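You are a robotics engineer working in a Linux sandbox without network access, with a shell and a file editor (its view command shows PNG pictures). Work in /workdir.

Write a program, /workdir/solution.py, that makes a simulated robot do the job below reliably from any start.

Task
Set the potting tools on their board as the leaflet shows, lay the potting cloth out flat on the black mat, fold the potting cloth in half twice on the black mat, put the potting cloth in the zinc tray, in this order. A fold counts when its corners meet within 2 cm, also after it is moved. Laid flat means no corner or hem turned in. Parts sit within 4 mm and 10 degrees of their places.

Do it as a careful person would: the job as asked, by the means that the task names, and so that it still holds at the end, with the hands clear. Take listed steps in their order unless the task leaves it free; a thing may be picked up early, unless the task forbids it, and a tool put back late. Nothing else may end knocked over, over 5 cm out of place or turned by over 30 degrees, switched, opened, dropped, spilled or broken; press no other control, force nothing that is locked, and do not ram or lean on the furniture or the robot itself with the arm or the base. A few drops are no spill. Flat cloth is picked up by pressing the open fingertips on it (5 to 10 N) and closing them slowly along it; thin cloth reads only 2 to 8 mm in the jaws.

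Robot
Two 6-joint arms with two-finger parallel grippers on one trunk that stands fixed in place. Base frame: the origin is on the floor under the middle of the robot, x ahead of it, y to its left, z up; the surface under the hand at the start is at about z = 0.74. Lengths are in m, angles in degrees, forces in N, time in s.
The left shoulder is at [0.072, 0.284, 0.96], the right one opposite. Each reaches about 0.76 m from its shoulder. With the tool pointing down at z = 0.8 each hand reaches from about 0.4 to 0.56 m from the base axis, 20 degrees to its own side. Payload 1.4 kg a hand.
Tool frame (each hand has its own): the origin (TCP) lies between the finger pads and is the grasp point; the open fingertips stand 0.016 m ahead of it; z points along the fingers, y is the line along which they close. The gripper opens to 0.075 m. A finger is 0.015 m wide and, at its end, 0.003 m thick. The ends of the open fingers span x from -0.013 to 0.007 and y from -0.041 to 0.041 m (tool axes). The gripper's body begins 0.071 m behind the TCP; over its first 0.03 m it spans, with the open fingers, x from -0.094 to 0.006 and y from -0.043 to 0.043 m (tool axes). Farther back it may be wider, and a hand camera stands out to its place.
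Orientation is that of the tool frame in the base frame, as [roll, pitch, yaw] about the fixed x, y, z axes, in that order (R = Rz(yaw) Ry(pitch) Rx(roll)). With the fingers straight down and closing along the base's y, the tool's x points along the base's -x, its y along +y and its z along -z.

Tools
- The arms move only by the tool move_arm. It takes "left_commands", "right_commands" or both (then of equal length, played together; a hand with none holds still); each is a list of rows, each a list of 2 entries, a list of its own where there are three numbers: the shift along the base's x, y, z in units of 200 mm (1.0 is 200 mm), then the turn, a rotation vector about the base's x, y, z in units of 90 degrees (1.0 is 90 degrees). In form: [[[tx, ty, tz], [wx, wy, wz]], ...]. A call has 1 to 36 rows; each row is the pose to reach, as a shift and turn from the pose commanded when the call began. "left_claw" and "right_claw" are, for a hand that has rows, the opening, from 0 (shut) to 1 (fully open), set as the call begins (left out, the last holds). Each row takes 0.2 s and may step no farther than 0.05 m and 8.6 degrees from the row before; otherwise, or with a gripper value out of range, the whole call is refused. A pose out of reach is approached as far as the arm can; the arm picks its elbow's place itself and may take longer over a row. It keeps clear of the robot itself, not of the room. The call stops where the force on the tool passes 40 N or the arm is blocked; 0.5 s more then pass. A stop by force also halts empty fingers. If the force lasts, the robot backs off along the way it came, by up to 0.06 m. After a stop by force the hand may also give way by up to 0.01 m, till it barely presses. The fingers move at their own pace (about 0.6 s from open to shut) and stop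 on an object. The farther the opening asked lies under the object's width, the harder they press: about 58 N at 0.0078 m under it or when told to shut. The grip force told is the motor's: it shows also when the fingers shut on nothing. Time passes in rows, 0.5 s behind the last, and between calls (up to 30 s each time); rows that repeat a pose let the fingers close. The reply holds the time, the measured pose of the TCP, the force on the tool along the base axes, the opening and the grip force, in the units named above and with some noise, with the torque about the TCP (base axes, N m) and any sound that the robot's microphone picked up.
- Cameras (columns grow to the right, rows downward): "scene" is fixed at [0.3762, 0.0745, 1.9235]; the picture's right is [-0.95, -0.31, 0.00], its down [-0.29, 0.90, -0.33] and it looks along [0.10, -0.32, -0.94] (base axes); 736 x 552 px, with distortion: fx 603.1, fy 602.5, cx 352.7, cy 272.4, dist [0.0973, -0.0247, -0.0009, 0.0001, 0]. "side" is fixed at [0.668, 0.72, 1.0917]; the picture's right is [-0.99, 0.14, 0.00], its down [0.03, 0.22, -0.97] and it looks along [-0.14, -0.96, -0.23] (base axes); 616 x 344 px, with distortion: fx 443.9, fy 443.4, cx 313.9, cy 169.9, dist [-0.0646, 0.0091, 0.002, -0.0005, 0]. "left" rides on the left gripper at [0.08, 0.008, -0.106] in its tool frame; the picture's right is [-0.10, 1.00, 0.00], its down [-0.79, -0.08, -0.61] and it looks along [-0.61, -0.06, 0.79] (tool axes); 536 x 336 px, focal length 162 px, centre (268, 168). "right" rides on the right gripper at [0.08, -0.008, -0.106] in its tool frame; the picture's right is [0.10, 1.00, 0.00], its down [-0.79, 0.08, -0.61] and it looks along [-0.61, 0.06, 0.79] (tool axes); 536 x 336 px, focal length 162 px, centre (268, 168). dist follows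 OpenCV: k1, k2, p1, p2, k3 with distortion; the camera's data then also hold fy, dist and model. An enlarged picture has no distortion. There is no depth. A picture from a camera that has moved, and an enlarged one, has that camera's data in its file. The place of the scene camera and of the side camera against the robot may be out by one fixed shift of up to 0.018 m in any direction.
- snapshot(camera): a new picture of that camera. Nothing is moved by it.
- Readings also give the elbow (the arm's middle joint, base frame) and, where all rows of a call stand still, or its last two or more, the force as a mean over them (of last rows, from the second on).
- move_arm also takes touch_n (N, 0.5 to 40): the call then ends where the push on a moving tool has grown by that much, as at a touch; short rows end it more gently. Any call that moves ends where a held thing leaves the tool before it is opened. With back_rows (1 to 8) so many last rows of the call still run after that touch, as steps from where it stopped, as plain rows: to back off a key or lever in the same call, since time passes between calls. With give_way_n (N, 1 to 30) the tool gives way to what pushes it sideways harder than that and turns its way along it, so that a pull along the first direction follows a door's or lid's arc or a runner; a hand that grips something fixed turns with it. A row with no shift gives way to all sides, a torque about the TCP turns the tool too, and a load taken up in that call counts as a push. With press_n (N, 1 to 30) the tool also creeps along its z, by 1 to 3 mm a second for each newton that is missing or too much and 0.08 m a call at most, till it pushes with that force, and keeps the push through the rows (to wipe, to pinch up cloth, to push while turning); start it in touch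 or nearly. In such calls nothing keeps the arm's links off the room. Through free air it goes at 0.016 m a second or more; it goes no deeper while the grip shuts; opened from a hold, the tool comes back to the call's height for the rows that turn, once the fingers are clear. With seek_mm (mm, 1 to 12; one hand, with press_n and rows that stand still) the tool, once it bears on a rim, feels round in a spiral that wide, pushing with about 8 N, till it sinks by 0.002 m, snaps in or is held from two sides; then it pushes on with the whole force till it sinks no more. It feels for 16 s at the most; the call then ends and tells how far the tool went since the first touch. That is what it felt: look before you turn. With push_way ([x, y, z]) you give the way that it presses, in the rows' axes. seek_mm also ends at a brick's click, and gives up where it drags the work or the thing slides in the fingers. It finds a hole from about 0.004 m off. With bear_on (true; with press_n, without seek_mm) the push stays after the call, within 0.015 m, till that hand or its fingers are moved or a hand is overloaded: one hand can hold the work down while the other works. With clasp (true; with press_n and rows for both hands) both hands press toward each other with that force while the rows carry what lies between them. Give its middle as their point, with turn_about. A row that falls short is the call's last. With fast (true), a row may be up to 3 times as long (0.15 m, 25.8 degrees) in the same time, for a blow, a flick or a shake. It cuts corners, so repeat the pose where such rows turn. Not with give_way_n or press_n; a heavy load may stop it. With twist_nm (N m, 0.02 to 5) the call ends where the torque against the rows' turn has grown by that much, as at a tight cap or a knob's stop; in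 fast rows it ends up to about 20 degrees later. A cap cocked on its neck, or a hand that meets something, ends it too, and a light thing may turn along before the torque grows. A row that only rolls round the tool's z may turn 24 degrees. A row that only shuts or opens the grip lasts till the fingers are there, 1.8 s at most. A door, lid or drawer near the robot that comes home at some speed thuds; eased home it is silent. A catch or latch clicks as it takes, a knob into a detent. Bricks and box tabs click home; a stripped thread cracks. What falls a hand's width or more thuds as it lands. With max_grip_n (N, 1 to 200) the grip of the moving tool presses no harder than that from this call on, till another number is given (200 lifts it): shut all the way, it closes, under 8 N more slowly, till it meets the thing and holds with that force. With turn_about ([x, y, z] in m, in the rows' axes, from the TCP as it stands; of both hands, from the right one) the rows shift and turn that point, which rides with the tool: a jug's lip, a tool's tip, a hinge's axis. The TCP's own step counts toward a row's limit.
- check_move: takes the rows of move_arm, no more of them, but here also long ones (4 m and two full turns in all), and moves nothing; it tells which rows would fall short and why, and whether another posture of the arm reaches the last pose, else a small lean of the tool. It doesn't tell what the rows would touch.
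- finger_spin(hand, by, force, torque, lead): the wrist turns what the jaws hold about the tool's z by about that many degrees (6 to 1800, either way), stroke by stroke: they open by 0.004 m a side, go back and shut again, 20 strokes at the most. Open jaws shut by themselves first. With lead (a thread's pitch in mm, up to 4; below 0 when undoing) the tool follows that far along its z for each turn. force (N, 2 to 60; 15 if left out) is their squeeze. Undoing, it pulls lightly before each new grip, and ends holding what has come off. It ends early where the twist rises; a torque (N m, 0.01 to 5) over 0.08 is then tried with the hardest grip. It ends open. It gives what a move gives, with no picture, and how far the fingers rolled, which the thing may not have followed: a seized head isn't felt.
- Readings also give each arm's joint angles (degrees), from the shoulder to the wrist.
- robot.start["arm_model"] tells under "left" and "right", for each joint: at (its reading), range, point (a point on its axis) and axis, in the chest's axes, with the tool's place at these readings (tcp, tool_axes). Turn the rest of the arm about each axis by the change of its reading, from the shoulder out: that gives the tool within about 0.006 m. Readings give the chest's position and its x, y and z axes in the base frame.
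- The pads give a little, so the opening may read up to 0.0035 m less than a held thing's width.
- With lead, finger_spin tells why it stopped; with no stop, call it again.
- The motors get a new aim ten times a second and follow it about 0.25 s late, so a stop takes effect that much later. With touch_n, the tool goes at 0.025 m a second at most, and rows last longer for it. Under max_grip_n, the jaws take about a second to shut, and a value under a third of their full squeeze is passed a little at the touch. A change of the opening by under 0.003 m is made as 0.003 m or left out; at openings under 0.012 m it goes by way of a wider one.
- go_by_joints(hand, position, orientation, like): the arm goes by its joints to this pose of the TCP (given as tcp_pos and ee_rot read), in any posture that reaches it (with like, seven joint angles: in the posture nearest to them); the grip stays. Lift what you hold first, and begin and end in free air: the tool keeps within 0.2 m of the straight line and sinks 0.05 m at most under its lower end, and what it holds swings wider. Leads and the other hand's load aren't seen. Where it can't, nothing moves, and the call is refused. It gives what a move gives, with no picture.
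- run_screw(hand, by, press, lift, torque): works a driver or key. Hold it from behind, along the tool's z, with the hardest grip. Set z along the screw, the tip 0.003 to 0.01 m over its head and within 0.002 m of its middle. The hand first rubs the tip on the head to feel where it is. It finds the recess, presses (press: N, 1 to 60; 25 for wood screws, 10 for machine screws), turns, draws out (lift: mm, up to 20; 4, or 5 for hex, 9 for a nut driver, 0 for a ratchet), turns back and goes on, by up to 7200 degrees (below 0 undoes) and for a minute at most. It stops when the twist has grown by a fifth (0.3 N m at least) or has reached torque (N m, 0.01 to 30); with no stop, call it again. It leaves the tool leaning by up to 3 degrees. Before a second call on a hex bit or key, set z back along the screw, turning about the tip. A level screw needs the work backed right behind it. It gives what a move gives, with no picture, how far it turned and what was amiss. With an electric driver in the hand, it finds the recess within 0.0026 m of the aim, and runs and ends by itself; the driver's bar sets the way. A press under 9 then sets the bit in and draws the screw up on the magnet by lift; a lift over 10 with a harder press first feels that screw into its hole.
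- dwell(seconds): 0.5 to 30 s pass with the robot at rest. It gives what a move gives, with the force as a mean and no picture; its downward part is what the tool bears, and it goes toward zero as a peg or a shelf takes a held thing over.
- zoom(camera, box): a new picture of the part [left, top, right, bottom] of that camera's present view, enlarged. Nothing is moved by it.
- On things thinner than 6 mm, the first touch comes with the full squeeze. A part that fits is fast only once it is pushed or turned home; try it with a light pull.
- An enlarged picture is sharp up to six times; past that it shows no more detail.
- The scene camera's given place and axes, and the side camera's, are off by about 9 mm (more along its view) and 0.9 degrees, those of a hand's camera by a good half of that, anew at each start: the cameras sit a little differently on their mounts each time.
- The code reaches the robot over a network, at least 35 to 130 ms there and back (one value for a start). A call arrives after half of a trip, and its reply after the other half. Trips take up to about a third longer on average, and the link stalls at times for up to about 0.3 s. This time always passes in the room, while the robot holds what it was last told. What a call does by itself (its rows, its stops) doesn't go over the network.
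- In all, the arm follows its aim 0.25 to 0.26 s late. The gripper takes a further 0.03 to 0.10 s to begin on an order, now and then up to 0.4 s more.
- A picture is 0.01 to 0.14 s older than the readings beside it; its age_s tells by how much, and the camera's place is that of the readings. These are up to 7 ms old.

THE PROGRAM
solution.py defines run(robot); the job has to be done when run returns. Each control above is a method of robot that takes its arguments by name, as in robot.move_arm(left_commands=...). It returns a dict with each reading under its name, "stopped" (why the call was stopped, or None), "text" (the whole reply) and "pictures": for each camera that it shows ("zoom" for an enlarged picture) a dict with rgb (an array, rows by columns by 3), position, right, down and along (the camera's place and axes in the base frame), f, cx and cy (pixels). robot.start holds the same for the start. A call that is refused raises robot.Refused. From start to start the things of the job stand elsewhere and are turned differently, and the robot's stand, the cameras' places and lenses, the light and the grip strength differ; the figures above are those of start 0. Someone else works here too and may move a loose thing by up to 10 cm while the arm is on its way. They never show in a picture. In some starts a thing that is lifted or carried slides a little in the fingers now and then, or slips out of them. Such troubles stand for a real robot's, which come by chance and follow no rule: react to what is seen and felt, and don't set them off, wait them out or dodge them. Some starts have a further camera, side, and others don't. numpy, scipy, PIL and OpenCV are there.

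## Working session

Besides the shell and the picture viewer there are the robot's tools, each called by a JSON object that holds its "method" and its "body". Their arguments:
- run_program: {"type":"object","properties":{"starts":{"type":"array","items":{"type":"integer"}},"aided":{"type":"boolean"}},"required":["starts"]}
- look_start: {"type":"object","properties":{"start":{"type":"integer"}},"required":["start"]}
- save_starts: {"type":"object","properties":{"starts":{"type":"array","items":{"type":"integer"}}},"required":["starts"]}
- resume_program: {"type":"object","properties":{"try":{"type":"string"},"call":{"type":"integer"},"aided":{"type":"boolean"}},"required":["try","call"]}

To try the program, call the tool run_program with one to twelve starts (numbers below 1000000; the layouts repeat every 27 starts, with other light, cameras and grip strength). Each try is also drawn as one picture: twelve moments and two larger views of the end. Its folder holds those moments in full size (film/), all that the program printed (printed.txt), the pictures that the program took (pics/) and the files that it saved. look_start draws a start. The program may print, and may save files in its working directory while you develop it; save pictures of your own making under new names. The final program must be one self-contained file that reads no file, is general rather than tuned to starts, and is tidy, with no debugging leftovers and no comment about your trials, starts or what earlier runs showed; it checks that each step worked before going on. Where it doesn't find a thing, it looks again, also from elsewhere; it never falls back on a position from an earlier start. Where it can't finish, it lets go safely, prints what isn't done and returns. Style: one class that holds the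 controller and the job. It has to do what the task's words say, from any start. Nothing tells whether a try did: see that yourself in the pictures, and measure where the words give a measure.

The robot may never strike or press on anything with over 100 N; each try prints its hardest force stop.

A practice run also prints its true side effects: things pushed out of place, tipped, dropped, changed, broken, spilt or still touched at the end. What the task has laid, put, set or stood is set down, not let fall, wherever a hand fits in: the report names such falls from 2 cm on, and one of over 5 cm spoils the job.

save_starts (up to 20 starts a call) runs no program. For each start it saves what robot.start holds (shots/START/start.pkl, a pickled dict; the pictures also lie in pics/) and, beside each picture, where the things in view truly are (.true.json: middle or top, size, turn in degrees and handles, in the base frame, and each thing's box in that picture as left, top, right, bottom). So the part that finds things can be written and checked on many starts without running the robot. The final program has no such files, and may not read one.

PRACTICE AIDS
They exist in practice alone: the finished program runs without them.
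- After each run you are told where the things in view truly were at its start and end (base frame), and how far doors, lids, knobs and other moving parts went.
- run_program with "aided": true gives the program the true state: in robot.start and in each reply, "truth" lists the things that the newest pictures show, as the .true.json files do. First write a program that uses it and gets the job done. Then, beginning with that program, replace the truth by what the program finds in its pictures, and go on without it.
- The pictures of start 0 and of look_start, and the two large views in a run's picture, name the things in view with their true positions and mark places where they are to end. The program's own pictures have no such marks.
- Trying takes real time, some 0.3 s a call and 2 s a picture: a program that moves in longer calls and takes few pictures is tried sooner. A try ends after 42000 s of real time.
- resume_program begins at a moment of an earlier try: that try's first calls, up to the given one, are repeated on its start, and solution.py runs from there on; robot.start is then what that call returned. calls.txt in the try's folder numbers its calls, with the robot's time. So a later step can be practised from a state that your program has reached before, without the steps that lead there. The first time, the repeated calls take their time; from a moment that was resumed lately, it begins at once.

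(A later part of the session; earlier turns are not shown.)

```bash
cd /workdir; cat cl.sh; ./cl.sh runs/088_start108 | cut -c1-200 | head -70; cat vv.py
```

```text
#!/bin/bash
# short cloth log
tac $1/dev.txt | sed '/^=====/q' | tac | grep -v "board share\|corner dist\|^  File\|^    \|^real\|stay \|haul\|tray moved\|moved.*scene\|  flip\|  pair\|stretch\|pinch.* 0.002\|^ITEMS\|^=====\|^$" | sed 's/\[\[.*//; s/\[array.*//' | cut -c1-${2:-175}
CHECKPOINT items call 538 clock 839.2
ROUND 000_round share 0.21 {'right': '1.0', 'left': '0.2'} open 0.21 tshort [332, 257, 228, 138] z [8, 1, 1, 37] t 839 n 540
   pinch right lean 16 0.0038 
   moved left left [ 6. -1.] hem 0.0 worth 0.5 cost 127.7
   lay way 84 cost 0.06 10.5 drag 0.07 len 0.36 
ROUND 001_round share 0.23 {'left': '1.0', 'right': '0.9'} open 0.28 tshort [209, 240, 232, 97] z [11, 1, 1, -86] t 899 n 567
   lay way 34 cost 0.31 19.6 drag 0.0 len 0.36 
ROUND 002_round share 0.49 {'left': '1.0', 'right': '1.0'} open 0.49 tshort [184, 65, 282, 36] z [1, 0, 15, 1] t 969 n 606
   lay way 14 cost 0.30 4.6 drag 0.0 len 0.32 
SMOOTH 003_smooth share 0.707 flaw 137 astray 234 [27, 2, 18, 1] [6, 10, 7, 11] [78, -8, 137, 12] [90, 55] open 0.71 tshort [218, 22, 162, 38] z [5, 1, -1, 2] t 1038
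   [short] 650 ached as far as the arm can: row 3 (row 3: the arm would meet the robot's body; short by 0.005 m and 0.0 degrees) right joints allow a turn about the tool's z o
   [short] 651 ached as far as the arm can: row 1 (row 1: the arm would meet the robot's body; short by 0.003 m and 0.0 degrees) right joints allow a turn about the tool's z o
   stroke right [-129.  -40.    0.] 0 
SMOOTH 004_smooth share 0.726 flaw 140 astray 144 [34, 4, 11, 0] [6, 4, 3, 16] [51, -8, 140, 11] [95, 38] open 0.73 tshort [220, 37, 132, 26] z [5, 2, 2, 2] t 1069
   stroke right [89. 49.  0.] 0 
SMOOTH 005_smooth share 0.750 flaw 139 astray 222 [2, 1, 1, 1] [5, 8, 1, 0] [57, -14, 139, 11] [86, 45] open 0.76 tshort [220, 13, 86, 30] z [6, 1, 3, 2] t 1090
   [short] 677 ached as far as the arm can: row 2 (row 2: the arm would meet the robot's body; short by 0.005 m and 0.0 degrees) right joints allow a turn about the tool's z o
   stroke right [-95. -36.   0.] 0 
SMOOTH 006_smooth share 0.739 flaw 135 astray 134 [2, 7, 12, 0] [1, 4, 3, 3] [48, -9, 135, 9] [91, 35] open 0.76 tshort [220, 9, 86, 30] z [-5, 1, 3, 2] t 1114
ROUND 007_round share 0.74 {'left': '1.0', 'right': '1.0'} open 0.76 tshort [220, 9, 86, 30] z [-5, 1, 3, 2] t 1114 n 683
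   lay way -176 cost 0.27 9.8 drag 0.07 len 0.32 
SMOOTH 008_smooth share 0.728 flaw 129 astray 215 [19, 2, 3, 0] [11, 23, 7, 3] [46, 13, 129, 2] [58, 73] open 0.74 tshort [233, 50, 61, 18] z [1, -1, 4, 1] t 1181
   stroke right [135.  -6.   0.] 0 
SMOOTH 009_smooth share 0.798 flaw 95 astray 198 [18, 21, 2, 3] [11, 13, 7, 18] [27, 5, 95, 7] [47, 47] open 0.81 tshort [165, 25, 4, 29] z [1, 1, -1, 1] t 1203
   [short] 739 ached as far as the arm can: row 1 (row 1: the arm would meet the robot's body; short by 0.002 m and 0.0 degrees) right joints allow a turn about the tool's z o
   stroke right [-118.  -21.    0.] 0 
SMOOTH 010_smooth share 0.851 flaw 78 astray 169 [18, 1, 1, 0] [9, 2, 3, 12] [25, 10, 78, 6] [45, 38] open 0.85 tshort [135, 26, 10, 14] z [1, -1, 9, 1] t 1226
ROUND 011_round share 0.85 {'left': '1.0', 'right': '1.0'} open 0.85 tshort [135, 26, 10, 14] z [1, -1, 9, 1] t 1226 n 745
   lay way 14 cost 0.28 8.9 drag 0.0 len 0.32 
SMOOTH 012_smooth share 0.671 flaw 121 astray 237 [8, 15, 0, 3] [4, 10, 8, 8] [117, 10, 121, 6] [92, 73] open 0.68 tshort [195, 16, 202, 14] z [1, 5, -1, -1] t 1294
   stroke right [-124.  -53.    0.] 0 
SMOOTH 013_smooth share 0.806 flaw 72 astray 165 [15, 7, 4, 22] [5, 4, 2, 13] [72, 12, 58, 3] [60, 39] open 0.82 tshort [139, 20, 122, 11] z [1, 3, -1, 1] t 1317
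   stroke right [69. 17.  0.] 0 
SMOOTH 014_smooth share 0.785 flaw 85 astray 157 [12, 1, 33, 3] [5, 26, 4, 8] [85, 10, 57, 8] [51, 58] open 0.80 tshort [162, 19, 150, 19] z [1, 3, -1, 1] t 1338
   stroke right [-99. -23.   0.] 0 
SMOOTH 015_smooth share 0.815 flaw 79 astray 202 [18, 6, 4, 2] [7, 4, 2, 6] [65, 8, 79, 7] [55, 52] open 0.83 tshort [138, 22, 118, 7] z [1, 1, -1, 1] t 1356
   stroke right [-98. -13.   0.] 0 
SMOOTH 016_smooth share 0.652 flaw 138 astray 283 [40, 6, 3, 0] [20, 2, 3, 24] [89, 7, 138, 20] [91, 79] open 0.71 tshort [173, 20, 181, 9] z [1, 16, 1, 1] t 1379
ROUND 017_round share 0.65 {'left': '1.0', 'right': '1.0'} open 0.71 tshort [173, 20, 181, 9] z [1, 16, 1, 1] t 1379 n 834
   lay way 14 cost 0.28 9.4 drag 0.0 len 0.33 
SMOOTH 018_smooth share 0.618 flaw 168 astray 216 [2, 1, 0, 3] [7, 7, 12, 0] [168, 21, 120, -3] [94, 103] open 0.63 tshort [181, 9, 249, 5] z [1, 7, -1, -1] t 1440
   stroke right [-129.  -40.    0.] 0 
SMOOTH 019_smooth share 0.806 flaw 84 astray 145 [19, 6, 3, 3] [5, 4, 2, 11] [52, 14, 84, 6] [47, 60] open 0.81 tshort [161, 22, 131, 8] z [2, 11, -1, 1] t 1461
ROUND 020_round share 0.81 {'left': '1.0', 'right': '1.0'} open 0.81 tshort [161, 22, 131, 8] z [2, 11, -1, 1] t 1461 n 880
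   lay way -176 cost 0.27 9.1 drag 0.07 len 0.32 
SMOOTH 021_smooth share 0.675 flaw 121 astray 285 [7, 8, 4, 4] [3, 3, 2, 4] [114, -4, 121, 13] [86, 73] open 0.68 tshort [231, 29, 188, -1] z [1, 0, 1, 1] t 1527
   stroke right [135.   7.   0.] 0 
SMOOTH 022_smooth share 0.803 flaw 80 astray 210 [7, 1, 34, 3] [3, 21, 4, 2] [80, 8, 52, 8] [43, 58] open 0.81 tshort [142, 26, 123, 13] z [2, 1, -1, 1] t 1549
   stroke right [-128.  -36.    0.] 0 
SMOOTH 023_smooth share 0.757 flaw 93 astray 316 [20, 3, 5, 0] [10, 3, 2, 7] [93, 5, 75, 8] [73, 49] open 0.78 tshort [144, 36, 149, 7] z [2, 10, 1, 1] t 1568
   stroke right [135.  -8.   0.] 0 
SMOOTH 024_smooth share 0.803 flaw 77 astray 264 [8, 1, 35, 3] [6, 25, 6, 3] [77, 6, 55, 3] [45, 52] open 0.81 tshort [162, 24, 126, 24] z [1, 1, -1, 1] t 1591
   stroke right [-123.   42.    0.] 0 
SMOOTH 025_smooth share 0.776 flaw 79 astray 249 [13, 3, 6, 0] [3, 3, 2, 2] [79, 9, 76, 8] [63, 53] open 0.78 tshort [159, 34, 137, 8] z [1, 9, 1, 1] t 1609
ROUND 026_round share 0.78 {'left': '1.0', 'right': '1.0'} open 0.78 tshort [159, 34, 137, 8] z [1, 9, 1, 1] t 1609 n 967
   lay way -176 cost 0.38 9.6 drag 0.07 len 0.33 
SMOOTH 027_smooth share 0.622 flaw 148 astray 309 [10, 6, 6, 8] [3, 3, 2, 4] [148, -2, 125, 12] [105, 77] open 0.63 tshort [246, 17, 265, 1] z [5, 9, 1, 1] t 1673
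   stroke right [135.   0.   0.] 0 
SMOOTH 028_smooth share 0.777 flaw 102 astray 237 [2, 2, 31, 5] [5, 21, 6, 4] [102, 5, 55, 1] [60, 51] open 0.78 tshort [157, 13, 187, 21] z [1, 2, 1, 1] t 1693
   stroke right [-129.  -40.    0.] 0 
SMOOTH 029_smooth share 0.693 flaw 102 astray 327 [34, 5, 6, 0] [9, 3, 3, 22] [102, 5, 96, 28] [95, 62] open 0.72 tshort [139, 20, 218, 7] z [3, 14, 1, 1] t 1717
   stroke right [131.  32.   0.] 0 
SMOOTH 030_smooth share 0.813 flaw 82 astray 237 [3, 2, 36, 4] [2, 25, 6, 0] [82, 6, 46, 3] [43, 51] open 0.82 tshort [143, 9, 151, 16] z [1, 6, -1, 1] t 1738
   stroke right [-130.  -37.    0.] 0 
ROUND 031_round share 0.68 {'left': '1.0', 'right': '0.9'} open 0.71 tshort [140, 20, 191, 8] z [3, 20, 1, 1] t 1760 n 1052
   lay way 14 cost 0.29 9.0 drag 0.0 len 0.33 
ROUND 032_round share 0.58 {'left': '1.0', 'right': '1.0'} open 0.59 tshort [211, 8, 219, 12] z [1, 7, -1, -1] t 1826 n 1088
   pinch left lean 20 0.0019 
   pinch right lean 0 0.0 
   lay way -176 cost 0.28 10.2 drag 0.07 len 0.33 
# montage of new-format v_ files: vv.py cols size files...
exec(open('dev.py').read())
import sys,pickle
from PIL import Image
def vload(f):
    d=pickle.load(open(f,'rb'));rgb=cv2.imdecode(d['rgb'],1);n=rgb.shape[0]
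    unk=np.unpackbits(d['unk'])[:n*n].reshape(n,n)>0
    V=cloth_view(d['origin'],d['tones'].astype(np.float32),unk,d['origin']+n*PLAN_STEP/2)
    if V is None: V=NS(origin=d['origin'],share=0)
    V.rgb=rgb;V.d=d;V.tones=d['tones'].astype(np.float32);V.off=d['mat'][:2,3]-np.array(d['tmat']['top'][:2]) if d['tmat'] else np.zeros(2)
    V.C=np.array(d['truth']['own_corners']) if d['truth'] else None
    return V
if __name__=='__main__':
    cols,size=int(sys.argv[1]),int(sys.argv[2]);fs=sys.argv[3:];W=Image.new('RGB',(cols*size,-(-len(fs)//cols)*size))
    for i,f in enumerate(fs):
        V=vload(f);im=np.clip(V.rgb*(200/np.percentile(V.rgb,98)),0,255).astype(np.uint8)[::-1];k=size/im.shape[0];im=cv2.resize(im,(size,size),interpolation=cv2.INTER_AREA if k<1 else cv2.INTER_CUBIC)
        if V.C is not None:
            for n,p in enumerate(V.C):
                q=(p[:2]+V.off-V.origin)/PLAN_STEP*k;q=(int(q[0]),int(size-q[1]));cv2.circle(im,q,2,[(255,0,0),(0,255,0),(0,160,255),(255,0,255)][n],-1)
        for p in V.d.get('marks',[]):
            q=(p[:2]-V.origin)/PLAN_STEP*k;cv2.circle(im,(int(q[0]),int(size-q[1])),6,(255,255,255),1)
        cv2.putText(im,f.split('/')[-2][4:]+' '+f.split('/')[-1][2:-4],(4,14),0,.45,(255,255,0));W.paste(Image.fromarray(im),(i%cols*size,i//cols*size))
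    W.save('tmp/m.png')
```

```bash
cd /workdir && python vv.py 4 330 runs/088_start108/v_0{02,03,04,05,08,09,10,12,13,14,15,18}_*; sed -n '/def lay_down/,/def take_edge/p' src/p_cloth.py
```

```text
    def lay_down(self, options, length, grips):
        """Trails the hanging cloth of this length onto the mat at the first place that the arms can serve; gives that place."""
        starts, platform = {h: self.where(h) for h in grips}, solid(pose(p=PLATFORM[0]), PLATFORM[1] + [0, 0, 1])
        for option, drag in [(o, d) for o in options[:4] for d in (0.07, 0.035, 0.0)] + [(o, 0.0) for o in options[4:12]]:
            steps = [(-length - drag - 0.015, length + 0.035, 0, 0), (-length - drag + 0.125, length - 0.04, 0, 0), *LANDING]
            routes, axes, aside = {}, {}, across(option.way)
            for h, grip in grips.items():
                upright = turn(UP * (heading(-option.way) - grip.inward)) @ grip.pose[:3, :3]
                routes[h] = [lift_to(option.ends[h] + s * option.way + pull * option.side * SIDE[h] * aside, MAT_Z + z) for s, z, pull, _ in steps]
                axes[h] = [turn(-tilt * lift_to(aside, 0.0)) @ upright for *_, tilt in steps]
            if any(distance_to(platform, route[0]) < 0.025 for route in routes.values()):
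                continue
            plans, cost = self.plan_routes(starts, routes, axes)
            if cost < 50 and self.passable(plans):
                log('   lay', 'way %.0f' % np.degrees(heading(option.way)), 'cost %.2f %.1f' % (option.cost, cost), 'drag', drag, 'len %.2f' % length, list(option.ends.values()))  # DEV
                self.follow(plans, 0.03, free=False)
                return option
            if cost < 50: log('   impassable')  # DEV
        return None

    # ------------------------------------------------------------ spreading the cloth

    def reach_for(self, hand, spots, fetching):
        """How hard it is for a hand to pinch each spot, and where: one that is too far off has to be stroked nearer first, at that cost."""
        count, ground = len(spots.hem), self.ground_costs()
        efforts = [self.pinch_options(hand, spots.points[k], heading(spots.along[k]), PINCH_GAP)[1].min() for k in np.arange(1, count + 1, 3) % count]
        efforts, handy = np.repeat(efforts, 3)[:count], ground.origin + 0.01 * np.argwhere((ground.room > 0.05) & (ground.cost < 2))
        handy = np.vstack([handy[np.linalg.norm(handy - SHOULDER[hand][:2], axis=1) < EASY_REACH], SHOULDER[hand][:2]])
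        excess, nearest = cKDTree(handy).query(spots.points)
        away = np.min([np.linalg.norm(spots.points - SHOULDER[h][:2], axis=1) for h in HANDS], 0)
        fetched = (efforts >= 50) & (excess > 0.01) & (excess < 0.16) & (away < 0.67)
        return np.where(fetched, fetching + 40 * excess, efforts), np.where(fetched[:, None], handy[nearest], spots.points)

    def choose_grips(self, view, trailing, rng, noise, fetching, both):
        """The two spots of the outline that are most worth holding, by their hands in the order to take them; or else one spot."""
        def grip(hand, k, T):
            return NS(spot=spots.points[k], point=places[hand][k], along=spots.along[k], hem=spots.hem[k], pose=T)

        spots, worth, places = edge_spots(view), {}, {}
        liking = ndimage.gaussian_filter1d(rng.normal(0, 5 * noise, len(spots.hem)), 7, mode="wrap")
        liking += np.clip(3 * (spots.points - view.middle) @ trailing, -0.25, 0.1)
        for hand in HANDS:
            efforts, places[hand] = self.reach_for(hand, spots, fetching)
            worth[hand] = spots.worth + liking - 0.15 * efforts
        span = places["left"][:, None] - places["right"]
        score = (worth["left"][:, None] + worth["right"] + hold_worth(spots)
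                 + np.interp(span[..., 1] / (np.linalg.norm(span, axis=2) + 1e-9), [-0.5, -0.3, 1.0], [-50, -0.6, 0]))
        best, near = NS(score=-1.5, grips=None), np.linalg.norm(spots.points[:, None] - spots.points, axis=2) < 0.025
        for _ in range(25 * both):
            i, k = np.unravel_index(score.argmax(), score.shape)
            if score[i, k] < best.score:
                break
            pair = {"left": i, "right": k}
            poses, cost = self.pinch_pair({h: places[h][pair[h]] for h in HANDS}, {h: heading(spots.along[pair[h]]) for h in HANDS}, PINCH_GAP, 0.2)
            approaches = {h: np.array([shifted(poses[h], max(SIDE[h] * z, 0) * UP) for z in (-0.14, -0.07, 0, 0.07, 0.14)]) for h in HANDS}
            cramped = crowding(self.arms_apart(approaches, PINCH_GAP))
            barred = {"right": cramped[:2].max(), "left": cramped[3:].max()}
            rating = score[i, k] - 0.3 * cramped[2] - 0.02 * min(barred.values()) - 0.005 * max(barred.values())
            if cost < 50 and rating > best.score:
                best = NS(score=rating, grips={h: grip(h, pair[h], poses[h])
                                               for h in sorted(HANDS, key=lambda h: -spots.hem[pair[h]] - 0.1 * barred[h])})
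                best.text = 'score %.2f worth %.1f %.1f hold %.1f len %.3f dir %d cost %.1f fetch %s' % (score[i, k], spots.worth[i], spots.worth[k], hold_worth(spots)[i, k], norm(spots.points[i] - spots.points[k]), np.degrees(heading(span[i, k])), cost, [int(1e3 * norm(g.point - g.spot)) for g in best.grips.values()])  # DEV
            score[np.ix_(near[i], near[k])] = -math.inf
        if best.grips:
            log('   pair', best.text)  # DEV
            return best.grips
        hand = max(HANDS, key=lambda h: worth[h].max())
        k = worth[hand].argmax()
        poses, costs = self.pinch_options(hand, places[hand][k], heading(spots.along[k]), PINCH_GAP)
        return {hand: grip(hand, k, poses[costs.argmin()])} if costs.min() < 50 else None

    def grip_anew(self, hand, grip, camera, berth):
        """The grip at about the same place as a camera shows the cloth now, so much farther from the other arm if it is near; or None."""
        view = self.look_at_cloth(camera, grip.point, 0.13)
        if view is None:
            return None
        spots = edge_spots(view)
        off = np.linalg.norm(spots.points - grip.point, axis=1)
        k = np.argmax(spots.worth - (off / 0.03) ** 2 + spots.along @ grip.along)
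        T, cost = self.pinch_options(hand, spots.points[k], heading(spots.along[k]), PINCH_GAP)
        apart = self.arms_apart({hand: T, OTHER[hand]: self.where(OTHER[hand])[None]}, PINCH_GAP)
        cost += 3 * (3 - (T[:, :3, :3] * grip.pose[:3, :3]).sum((1, 2))) + crowding(apart) + np.minimum(crowding(apart - berth), 20)
        log('   moved', hand, camera, np.round((spots.points[k] - grip.point) * 1e3), 'hem %.1f worth %.1f cost %.1f' % (spots.hem[k], spots.worth[k], cost.min()))  # DEV
        if off[k] > 0.045 or spots.worth[k] < -1.5 or cost.min() >= 50:
            return None
        return NS(spot=grip.spot, point=spots.points[k], along=spots.along[k], hem=spots.hem[k], pose=T[cost.argmin()])

    def take_edge(self, hand, grip):
```

View /workdir/tmp/m.png

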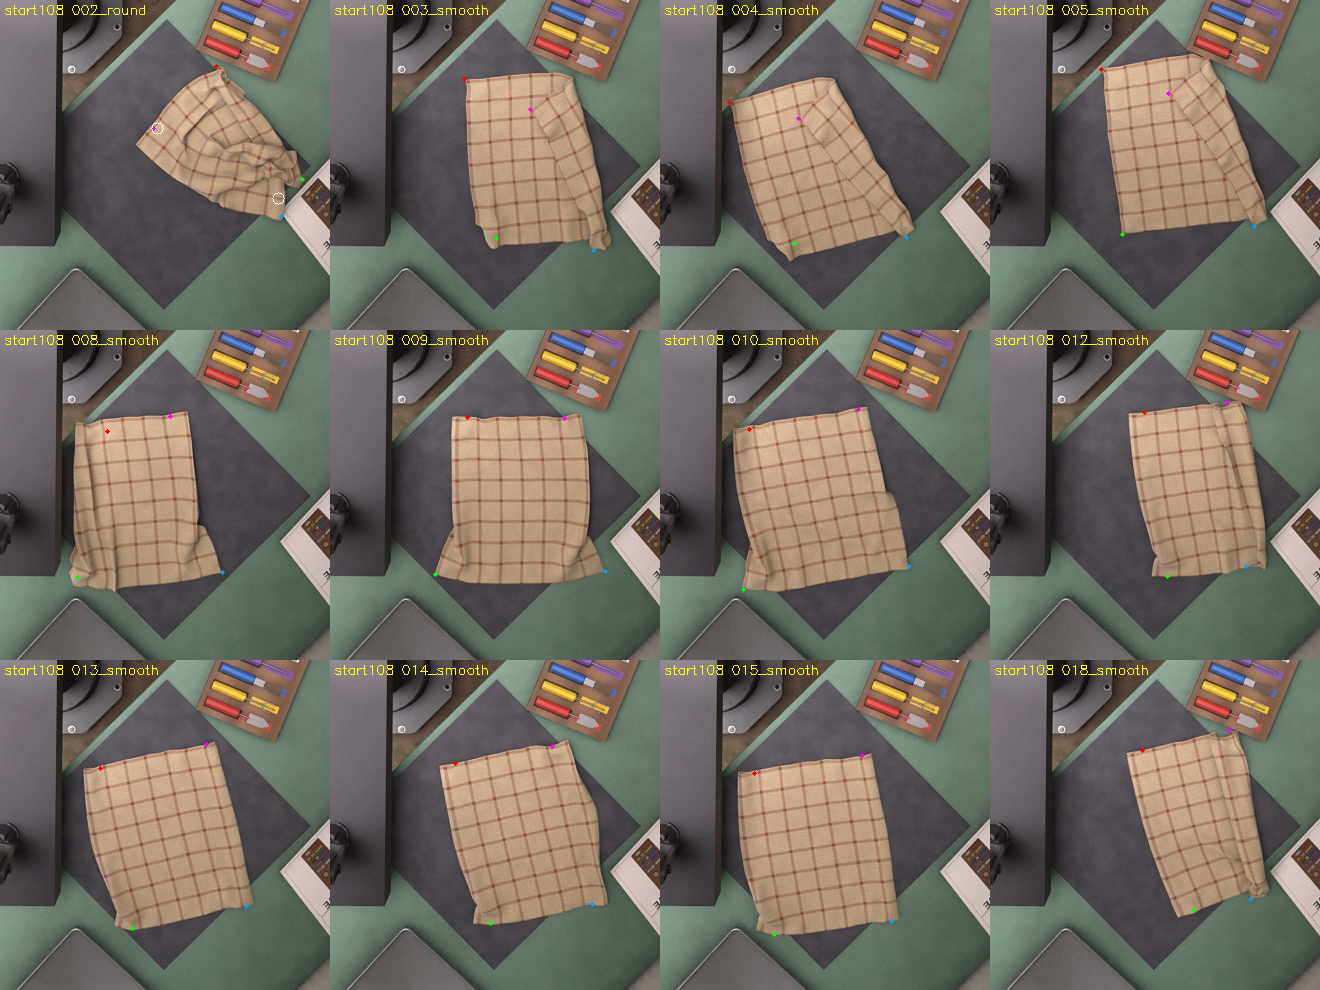

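```bash
cd /workdir && grep -n "rake" runs/088_start109/dev.txt | head -40 | cut -c1-220; tail -30 runs/088_start109/dev.txt | cut -c1-200
```

```text
10:   seek yellow rake 0.73 True err [-6 -2  0] -0 tilt 0
229:MOVE yellow rake right relay cost 4.9 lean -0 h 0.855 to [0.28 0.01] t 646 
235:MOVE yellow rake left seat cost 2.3 lean 8 h 0.829 to [0.36 0.61] t 678 
241:===== yellow rake False TRUE [434.  438.8 -15.8] -112 tilt 179
246:   seek yellow rake 0.44 True err [-6 -5  2] 0 tilt 179
247:   seek yellow rake 0.44 True err [-6 -5  2] 0 tilt 179
248:   seek yellow rake 0.44 True err [-6 -5  2] 0 tilt 179
249:   seek yellow rake 0.44 True err [-6 -5  2] 0 tilt 179
250:   seek yellow rake 0.44 True err [-6 -5  2] 0 tilt 179
251:   seek yellow rake 0.44 True err [-6 -5  2] 0 tilt 179
252:   seek yellow rake 0.44 True err [-6 -5  2] 0 tilt 179
253:   seek yellow rake 0.44 True err [-6 -5  2] 0 tilt 179
254:   seek yellow rake 0.44 True err [-6 -5  2] 0 tilt 179
255:   seek yellow rake 0.44 True err [-6 -5  2] 0 tilt 179
256:   seek yellow rake 0.44 True err [-6 -5  2] 0 tilt 179
277:   stay yellow rake 0.44 [-0.  0.  0.] 0 err [-6 -5  2] 0 tilt 179
278:   seek yellow rake 0.44 True err [-6 -5  2] 0 tilt 179
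279:   seek yellow rake 0.44 True err [-6 -5  2] 0 tilt 179
280:   seek yellow rake 0.44 True err [-6 -5  2] 0 tilt 179
281:   seek yellow rake 0.44 True err [-6 -5  2] 0 tilt 179
282:   seek yellow rake 0.44 True err [-6 -5  2] 0 tilt 179
283:   seek yellow rake 0.44 True err [-6 -5  2] 0 tilt 179
284:   seek yellow rake 0.44 True err [-6 -5  2] 0 tilt 179
285:   seek yellow rake 0.44 True err [-6 -5  2] 0 tilt 179
286:   seek yellow rake 0.44 True err [-6 -5  2] 0 tilt 179
287:   seek yellow rake 0.44 True err [-6 -5  2] 0 tilt 179
288:   seek yellow rake 0.44 True err [-6 -5  2] 0 tilt 179
289:MOVE yellow rake left seat cost 2.3 lean 8 h 0.829 to [0.36 0.61] t 793 
300:===== yellow rake True TRUE [-0.9  0.6 -2.8] -1 tilt 176
305:   stay yellow rake 0.57 [ 2.  2. -0.] -2 err [-3  1  3] -1 tilt 176
312:   stay yellow rake 0.57 [ 2.  2. -0.] -2 err [-3  1  3] -1 tilt 176
320:   stay yellow rake 0.58 [ 2.  2. -0.] -2 err [-2  1  3] -2 tilt 176
   seat 0.82 196 [ 0.1  0.3  0.3 -1.1  4.3  1.5] sd [0.4 0.3 0.6]
   sits 0.87 0.68 [[-2.4, 0.2, 0.2], [-0.4, -0.5, -0.1]] TRUE [-0.9  0.6 -2.8] -1 tilt 176
===== yellow rake True TRUE [-0.9  0.6 -2.8] -1 tilt 176
   board share 0.91 [-0. -0.]
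   stay twine spool 0.56 [-0. -1.  0.] 0 err [-4 -1  0] -176 tilt 0
   stay purple dibber 0.56 [ 2.  0. -0.] -1 err [-2 -1  0] -1 tilt 0
   stay blue brush 0.49 [-0.  2. -0.] -1 err [-4  0  1] -1 tilt 0
   stay yellow rake 0.57 [ 2.  2. -0.] -2 err [-3  1  3] -1 tilt 176
MOVE white fork None t 835 
===== white fork False TRUE [ 0.5 -1.3  0.2] -0 tilt 0
   board share 0.90 [-0.   0.1]
   stay twine spool 0.55 [-0. -1.  0.] 0 err [-4 -1  0] -176 tilt 0
   stay purple dibber 0.47 [ 1.  2. -0.] 0 err [-3  1  0] 1 tilt 0
   stay blue brush 0.51 [-1.  2. -0.] -1 err [-4  0  1] -0 tilt 0
   stay yellow rake 0.57 [ 2.  2. -0.] -2 err [-3  1  3] -1 tilt 176
MOVE white fork None t 835 
===== white fork False TRUE [ 0.5 -1.3  0.2] -0 tilt 0
   board share 0.91 [0. 0.]
   tray moved [-2.5 -2.5]
   stay twine spool 0.59 [-0. -1.  0.] 0 err [-4 -1  0] -176 tilt 0
   stay purple dibber 0.55 [ 2.  0. -0.] -1 err [-2 -1  0] -1 tilt 0
   stay blue brush 0.51 [ 1. -0.  0.] -1 err [-2 -2  1] -0 tilt 0
   stay yellow rake 0.58 [ 2.  2. -0.] -2 err [-2  1  3] -2 tilt 176
   shove left [ 34. -50.   0.] cost 1.0 lean 22 share 0.92 266
   haul left [ 40. -60.   0.] miss 2.3 [ 0.6 -0.3  0.2  0.9 -2.2  0.8] [-1.4, 3.8, -2.7]
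   board share 0.90 [ 33.6 -52.1]
   tray moved [2.5 2.5]
UNDONE ['setting the tools on their board', 'laying out and folding the cloth and putting it in the tray']
END ['[0.2 0.2 1.2] 176 tilt 0', '[ 1.  -1.5  1.2] -180 tilt 0', '[ 1.  -0.2  1.2] 176 tilt 0', '[-0.2  0.5  0.7] -179 tilt 0', '[-0.1 -2.1  0.2] -0 tilt 0', '[ 0.1 -0.1  0.2] -1 tilt 0', '[-1.  -0.  
real {'go_by_joints': 3, 'move_arm': 565, 'snapshot': 36, 'zoom': 104} cpu 78
```

```bash
cd /workdir && sed -n 1,260p src/k_items.py
```

```text
    # ------------------------------------------------------------ finding the potting tools

    def floor_under(self, points):
        inside = [distance_to(solid(T, (*half, 1.0)), points) < 0 for T, half in ((self.board, BOARD_HALF), (self.tray, TRAY_HALF))]
        return np.select(inside, [BOARD_Z, TRAY_Z], MAT_Z - 0.001)

    def hidden_by_items(self, cam, board):
        mask = cam.covered.astype(np.uint8)
        for item in KIT:
            for part in item.parts if item.name in self.poses else ():
                paint_hull(mask, cam, apply(board @ item.seat if item.name in self.seated else self.poses[item.name], part.points))
        return cv2.dilate(mask, np.ones((5, 5), np.uint8))

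    def fit_board(self, cam, board, spread=(1e-5, 1e-5, 0.03, 0.01, 0.01, 1e-5), reaches=(6, 3, 2), about=np.eye(4)):
        """Fits the board's pose to a picture; the spread is of its turn and shift about a place on it."""
        hidden = self.hidden_by_items(cam, board)

        def moved(v):
            return nudged(board @ about, v) @ inverse(about)

        fit = fit_outlines(lambda v: [(cam, moved(v), lambda: board_edges(cam, moved(v)), hidden)], spread, reaches, tolerance=1.3)
        fit.pose = moved(fit.v)
        return fit

    def track_furniture(self, cam, ours=False):
        """Follows the board and the tray in a scene picture; where someone else has put them is their place from then on."""
        before, fit = {"board": self.board, "tray": self.tray}, self.fit_board(cam, self.board)
        if ours or fit.share < 0.75:
            board = find_board(cam, [colour for colour in TAGS if any(name.startswith(colour) for name in self.seated)])[0]
            fit = fit if board is None else max(fit, self.fit_board(cam, board), key=lambda f: f.good * f.share)
        log('   board share %.2f' % fit.share, np.round((fit.pose - self.board)[:2, 3] * 1e3, 1))  # DEV
        self.board = fit.pose
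        self.poses.update({item.name: self.board @ item.seat for item in KIT if item.name in self.seated})
        self.tray = find_tray(cam, self.tray)[0]
        if norm(self.tray - before["tray"]) > 0.003: log('   tray moved', np.round((self.tray - before["tray"])[:2, 3] * 1e3, 1))  # DEV
        for name, T in before.items():
            shift = (getattr(self, name) - T)[:3, 3]
            self.homes[name] = shifted(self.homes.get(name, T), shift * (norm(shift) > 0.035 and not ours))
        self.choose_parking()

    def map_ground(self, cam):
        """Maps how far each place round the mat lies from anything but bare mat or table, and boxes the heaped cloth."""
        grid = box_grid(self.mat[:2, 3], (0.6, 0.6), 0.01, MAT_Z)
        pixels = project(cam, grid).reshape(121, 121, 2)
        on_mat = (distance_to(solid(self.mat, (*MAT_HALF + 0.01, 1.0)), grid) < 0).reshape(121, 121)
        bare = np.maximum(sample(likeness(cam, "mat+zinc"), pixels) * on_mat, sample(likeness(cam, "table"), pixels)) > 0.4
        free = [distance_to(s, grid + 0.008 * UP) > 0.004 for parts in self.item_solids().values() for s in parts]
        free += [self.floor_under(grid) < MAT_Z, apply(inverse(self.table_frame()), grid)[:, 0] < 0.27]
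        bare = ndimage.binary_closing(bare) & np.all(free, 0).reshape(121, 121)
        self.ground = NS(origin=grid[0, :2], room=ndimage.distance_transform_edt(bare) * 0.01)
        view, self.heap = self.look_at_cloth(), []
        if view is not None:
            middle, size, angle = cv2.minAreaRect(view.outline.astype(np.float32))
            self.heap = [solid(flat_pose(*middle, MAT_Z, math.radians(angle)), (*np.maximum(np.array(size) / 2 - inset, 0), height), 0.04)
                         for inset, height in ((0.04, 0.04), (0.07, 0.075))]

    def search_area(self, middle, camera):
        """An enlarged picture round a place, without the look-alikes on leaflet and tags, and the places in it."""
        places = box_grid(middle, (0.2, 0.2), 0.004)
        places[:, 2] = self.floor_under(places)
        cam = self.zoom_on(camera, box_corners([*middle, TABLE_Z + 0.06], [0.21, 0.21, 0.06]))
        mask, leaflet = cam.covered.astype(np.uint8), self.furniture()["leaflet"][0]
        paint_hull(mask, cam, apply(leaflet.T, box_corners([0, 0, 0], leaflet.half * [0.3, 0.9, 0.8])))
        for y in TAGS.values():
            paint_hull(mask, cam, apply(self.board, box_corners([TAG_X, y, 0], [*TAG_HALF + 0.002, 0])))
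        rim = np.min([distance_to(s, places) for s in self.furniture()["tray"]], 0)
        return cover(cam, mask), places[(np.abs(apply(inverse(self.table_frame()), places)[:, 0] - 0.1) < 0.35) & (rim > 0.013)]

    def locate(self, item, areas, camera="scene"):
        """Seeks an item where it last was, else all over the table; areas holds the pictures taken so far."""
        def area(middle):
            key = tuple(middle[:2].round(3))
            areas[key] = areas.get(key) or self.search_area(middle[:2], camera)
            return areas[key]

        seen = item.name in self.poses and stands(self.poses[item.name])
        known = self.poses.pop(item.name, pose(self.first_seen.get("squeeze bottle", self.tray)[:3, :3], self.tray[:3, 3]))
        first = {TRAY_Z: self.tray, BOARD_Z: self.board}.get(float(self.floor_under(known[:3, 3])), known)[:3, 3]
        best = seek_item(area(first)[0], item, box_grid(known[:2, 3], (0.008, 0.008), 0.004, known[2, 3] - item.rest), known) if seen else None
        if best and (best.quality < .6 or norm((best.pose - known)[:3, 3]) > .004): log('   stay', item.name, '%.2f' % best.quality, np.round((best.pose - known)[:3, 3] * 1e3), round(math.degrees(wrap(heading(best.pose[:, 0]) - heading(known[:, 0])))), dev_miss(self, item, best.pose))  # DEV
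        if best is None or best.quality < (0.3 if item.name in self.seated else 1.0 if item.name in self.handled else 0.47):
            tiles = apply(self.table_frame(), box_grid((0.1, 0), (0.15, 0.72), 0.33))
            pixels, size = self.pixels_of(camera, tiles)
            tiles = tiles[(np.abs(pixels / size - 0.5) < 0.65).all(1)]
            taken = [s for name, parts in self.item_solids().items() for s in parts if name in areas["found"] | self.seated]
            taken += [solid(P, (0, 0, 1), 0.02) for name, P in self.decoys if name == item.name]
            for middle in [first, *sorted(tiles, key=lambda p: norm(p - known[:3, 3]))]:
                cam, places = area(middle)
                places = places[np.min([distance_to(s, places) for s in taken] + [np.ones(len(places))], 0) > 0.006]
                best = better(best, seek_item(cam, item, places, known))
                if item.upright and item.name in self.handled:
                    best = better(best, seek_item(cam, item, places, known, toppled=True))
                log('   seek', item.name, best and '%.2f %s' % (best.quality, stands(best.pose)), dev_miss(self, item, best and best.pose)); dev_area(self, cam, item, places, best)  # DEV
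                if best and best.quality > 0.56:
                    break
            if best is None or best.quality < 0.42:
                self.decoys = [d for d in self.decoys if d[0] != item.name]
                return
        if item.upright and stands(best.pose) and item.name in self.first_seen:
            best.pose = flat_pose(*best.pose[:3, 3], heading(known[:, 0]))
        self.poses[item.name] = best.pose
        self.first_seen.setdefault(item.name, best.pose)
        areas["found"].add(item.name)

    def look_around(self, item):
        """Seeks an item that the scene camera does not show with the cameras of the hands."""
        for hand in self.lookouts():
            self.locate(item, {"found": set(self.poses)}, hand)
            if item.name in self.poses:
                break
        self.park()

    def review(self, items=KIT):
        """Looks over the whole table: board, tray, free ground, and which items are in their seats."""
        self.park()
        cam = self.picture("scene")
        self.track_furniture(cam)
        areas = {"found": set()}
        for item in sorted(items, key=lambda item: {"grey": 0, "pale": 2}.get(item.parts[0].colour, 1)):
            if item.name not in self.poses or shown(cam, apply(self.poses[item.name], item.parts[0].points)) > 0.7:
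                self.locate(item, areas)
            shift, twist = pose_change(self.board @ item.seat, self.poses.get(item.name, self.tray))
            if norm(shift) < (0.01 if item.name in self.seated else 0.003) and norm(twist) < 0.14 and item.name not in self.rolls:
                self.seated.add(item.name)
                self.poses[item.name] = self.board @ item.seat
            else:
                self.seated.discard(item.name)
        self.map_ground(cam)

    def look_at_item(self, hand, item, P):
        """An item's pose as a hand's camera sees it near where it is expected, or None; and the picture."""
        for reach, least in ((0.005, 0.34), (0.014, 0.24)):
            cam = self.zoom_on(hand, apply(P, item.bulk)[:, None] + box_corners([0, 0, 0], 3 * reach + 0.003))
            fit = spot_item(cam, item, P, [0.004, 0.004, 0.002 if item.upright and stands(P) else 9 * reach, reach, reach, 0.002])
            log('   look', hand, '%.2f %.2f' % (fit.quality, fit.share), np.round((fit.pose - P)[:3, 3] * 1e3, 1), dev_miss(self, item, fit.pose)); dev_pic(self, 'look', cam, item, fit.pose)  # DEV
            if fit.quality > (0.45 if item.parts[0].colour == "pale" else least):
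                return nudged(P, fit.v * [0, 0, 1, 1, 1, 1]), cam
        return None, cam

    def check_roll(self, hand, item, P, cam):
        """Notes by how many eighths the tool in a picture lies rolled over; in doubt the hand looks from both sides as well."""
        if item.upright or not item.blade.parts or item.name not in self.handled:
            return self.rolls.pop(item.name, None)
        scores, here = roll_scores(cam, item, P), self.where(hand)
        if self.rolls.pop(item.name, None) is not None or scores[1:7].max() > 0.97 * scores[0]:
            views = np.array([P @ rolled(angle) @ inverse(P) @ here for angle in (0.55, -0.55)])
            for T in views[self.pose_quality(hand, views, item.opening)[1] > 0.01]:
                self.follow({hand: [T]}, 0.03, still=3)
                seen, cam = self.look_at_item(hand, item, P)
                scores += 0.0 if seen is None else roll_scores(cam, item, seen)
                self.follow({hand: [here]}, 0.03, still=0)
            if scores.max() > 1.18 * scores[0]:
                self.rolls[item.name] = item.eighths[scores.argmax()]
            log('   roll', self.rolls.get(item.name), np.round(scores * 100), dev_miss(self, item, P))  # DEV
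        return None

    def look_in_hand(self, hand, item, grasp):
        """The tool's pose in the frame of the item that it holds, which may have slid in the fingers."""
        T = self.where(hand)
        P, closing = T @ inverse(grasp), unit(T[:3, 1] * [1, 1, 0])
        cam = develop(self.zoom_on(hand, apply(P, item.bulk)[:, None] + box_corners([0, 0, 0], 0.014)), self.gains[hand])
        axes = np.array([np.cross(closing, UP), closing, UP]).T
        near, far = (spot_item(cam, squashed(item, grasp[:3, 1], self.gap(hand)), P, [0.005, tilt, 0.008, slide, 0.0007, drop], axes)
                     for tilt, slide, drop in ((0.07, 0.003, 0.005), (0.25, 0.009, 0.009)))
        fit = far if far.quality > near.quality + 0.08 else near
        if fit is far: log('   wider %.2f %.2f' % (near.quality, far.quality))  # DEV
        log('   in hand %.2f %.2f' % (fit.quality, fit.share), np.round(pose_change(P, fit.pose) @ axes * [[1e3], [57.3]], 1).tolist(), dev_miss(self, item, fit.pose)); dev_pic(self, 'held', cam, item, fit.pose)  # DEV
        self.poses[item.name] = fit.pose if fit.quality > 0.36 else P
        return inverse(self.poses[item.name]) @ T

    def look_at_seat(self, hand, item):
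        """The pose of an item's seat as a hand's camera sees it, or None if the board is not where it was."""
        cam = self.picture(hand)
        fit = self.fit_board(cam, self.board, [0.008, 0.008, 0.015, 0.005, 0.005, 0.003], (10, 6, 3, 2), item.seat)
        log('   seat %.2f %d' % (fit.share, fit.good), np.round(fit.v * np.repeat([57.3, 1e3], 3), 1), 'sd', np.round(np.sqrt(np.diag(fit.covariance))[3:] * 1e3, 1)); dev_pic(self, 'board', cam, item, fit.pose)  # DEV
        return fit.pose @ item.seat if fit.share > 0.45 else None

    def sits_well(self, hand, item):
        """Whether a hand's camera shows an item in its seat."""
        seat = self.look_at_seat(hand, item)
        if seat is None:
            return False
        cam = self.zoom_on(hand, apply(seat, item.bulk)[:, None] + box_corners([0, 0, 0], 0.015))
        fit = spot_item(cam, item, seat, [0.02, 0.02, 0.002 if item.upright else 0.03, 0.004, 0.004, 0.0015])
        miss = pose_change(seat, fit.pose)
        log('   sits %.2f %.2f' % (fit.quality, fit.share), np.round(miss @ seat[:3, :3] * [[1e3], [57.3]], 1).tolist(), dev_seat(self, item)); dev_pic(self, 'sits', cam, item, fit.pose)  # DEV
        if item.upright and fit.quality > 0.36:
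            self.handled.discard(item.name)
        if fit.quality < 0.36 or norm(miss[0, :2]) > (0.0048 if item.upright else 0.0038) or miss[0, 2] > 0.004 or norm(miss[1]) > 0.12:
            return False
        self.check_roll(hand, item, fit.pose, cam)
        return item.name not in self.rolls

    # ------------------------------------------------------------ planning a tool's way

    def eased(self, hand, T, most=0.42):
        """Tool poses that lean outward, about the TCP, as little as brings them well within reach."""
        out = T[:, :3, 3] - SHOULDER[hand]
        axes = np.cross(out, UP) / np.linalg.norm(out[:, :2], axis=1, keepdims=True)
        options = np.tile(T, (5, 1, 1, 1))
        for option, lean in zip(options, np.linspace(0, most, 5)):
            option[:, :3, :3] = Rotation.from_rotvec(lean * axes).as_matrix() @ T[:, :3, :3]
        ease = np.minimum(self.angles_for(hand, options)[1], 0.2) - 0.02 * np.arange(5)[:, None]
        return options[ease.argmax(0), np.arange(len(T))]

    def hover_over(self, hand, T):
        """Where a hand waits before it goes down to tool poses."""
        return self.eased(hand, (pose(p=0.05 * UP) @ T @ STAND_OFF).reshape(-1, 4, 4)).reshape(T.shape)

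    def access_cost(self, hand, item, places, grasps):
        """What it costs a hand to come to an item and to leave it, for item poses that stand on one level."""
        T, floor = places @ grasps, self.floor_under(places[0, :3, 3])
        lifted = self.eased(hand, pose(p=0.04 * UP) @ T, item.sway)
        stations = np.concatenate([T, T @ blend(np.eye(4), STAND_OFF, 0.5), T @ STAND_OFF, self.hover_over(hand, T), lifted])
        slack, room = self.pose_quality(hand, stations, item.opening, (item.name, "table", OTHER[hand], "board" * int(floor == BOARD_Z)))
        slack, room = slack.reshape(5, -1).min(0), room.reshape(5, -1).min(0)
        room = np.minimum(room, lowest(T, item.opening, 0.025) - floor - 0.004)
        reach = np.linalg.norm(T[:, :2, 3] - SHOULDER[hand][:2], axis=1)
        return ((1.5 if item.upright else 5) * (1 + T[:, 2, 2]) + 4 * np.maximum(reach - 0.5, 0) + 5 * np.maximum(0.25 - slack, 0)
                + 100 * np.maximum(0.02 - room, 0) + 50 * ((slack < 0.03) | (room < 0.001)))

    def best_places(self, hand, item, places, costs, grasps):
        """For each grasp, the least cost of access to one of an item's poses, with that pose's own cost; and that pose."""
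        cost = self.access_cost(hand, item, np.repeat(places, len(grasps), 0), np.tile(grasps, (len(places), 1, 1)))
        cost = cost.reshape(-1, len(grasps)) + costs[:, None]
        return cost.min(0), places[cost.argmin(0)]

    def best_tilts(self, hand, item, P, grasps, dislike=12):
        """For each grasp, the cost of access to an item's pose, and that pose rolled as suits the hand best."""
        return self.best_places(hand, item, P @ item.tilts, dislike * item.tilts[:, 2, 1] ** 2, grasps)

    def plan_lift(self, hand, item, A, B, grasp):
        """Tool poses that swing an item from over one pose to over another, round or over what stands between; and their cost."""
        out = np.array([A, B])[:, :2, 3] - SHOULDER[hand][:2]
        bearing, radius = np.arctan2(out[:, 1], out[:, 0]), np.linalg.norm(out, axis=1)
        spin = np.diff(bearing + wrap(np.array([heading((P @ grasp)[:, 1]) for P in (A, B)]) - math.pi / 2 - bearing))[0]
        s = np.pad(np.linspace(0, 1, 2 + int(max(norm(out[1] - out[0]) / 0.035, abs(spin) / 0.2))), 3, "edge")
        turns = np.array([pose(turn(spin * x * UP)) @ blend(A, pose(turn(-spin * UP)) @ B, x) for x in s])

        def tools(steps, detours):
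            P, at = turns[steps], np.interp(s[steps], (0, 1), bearing)
            xy = SHOULDER[hand][:2] + ((np.interp(s[steps], (0, 1), radius) + detours[:, 0]) * [np.cos(at), np.sin(at)]).T
            P[:, :3, 3] = lift_to(xy, LIFT_Z + item.rest + detours[:, 1])
            return self.eased(hand, P @ grasp, item.sway), np.linalg.norm(xy[:, None] - SHOULDER[hand][:2] - out, axis=2).min(1)

        for detours in (DETOURS[:1], DETOURS):
            T, from_end = tools(np.repeat(np.arange(len(s)), len(detours)), np.tile(detours, (len(s), 1)))
            slack, room = self.pose_quality(hand, T, item.width, (item.name, OTHER[hand]), balls_at(apply(inverse(grasp), item.bulk), 0.002))
            wanted = np.minimum(0.004 + 0.3 * from_end, 0.018)
            costs = (np.maximum(0.15 - slack, 0) + 60 * np.maximum(wanted - room, 0) + 50 * (room < 0.4 * wanted)).reshape(len(s), -1)
            if costs.sum() < 0.1:
                break
        route, cost = cheapest_route(costs + np.maximum(detours[:, 1], -30 * detours[:, 1]), detours)
        chosen = ndimage.gaussian_filter1d(detours[route], 0.6, axis=0)
        chosen[[0, -1]] = detours[route][[0, -1]]
        moves = np.r_[True, (np.abs(np.diff(np.column_stack([s, chosen]), axis=0)) > 1e-3).any(1)]
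        return list(tools(np.nonzero(moves)[0], chosen[moves])[0]), cost

    def relay_places(self, item, tip):
```

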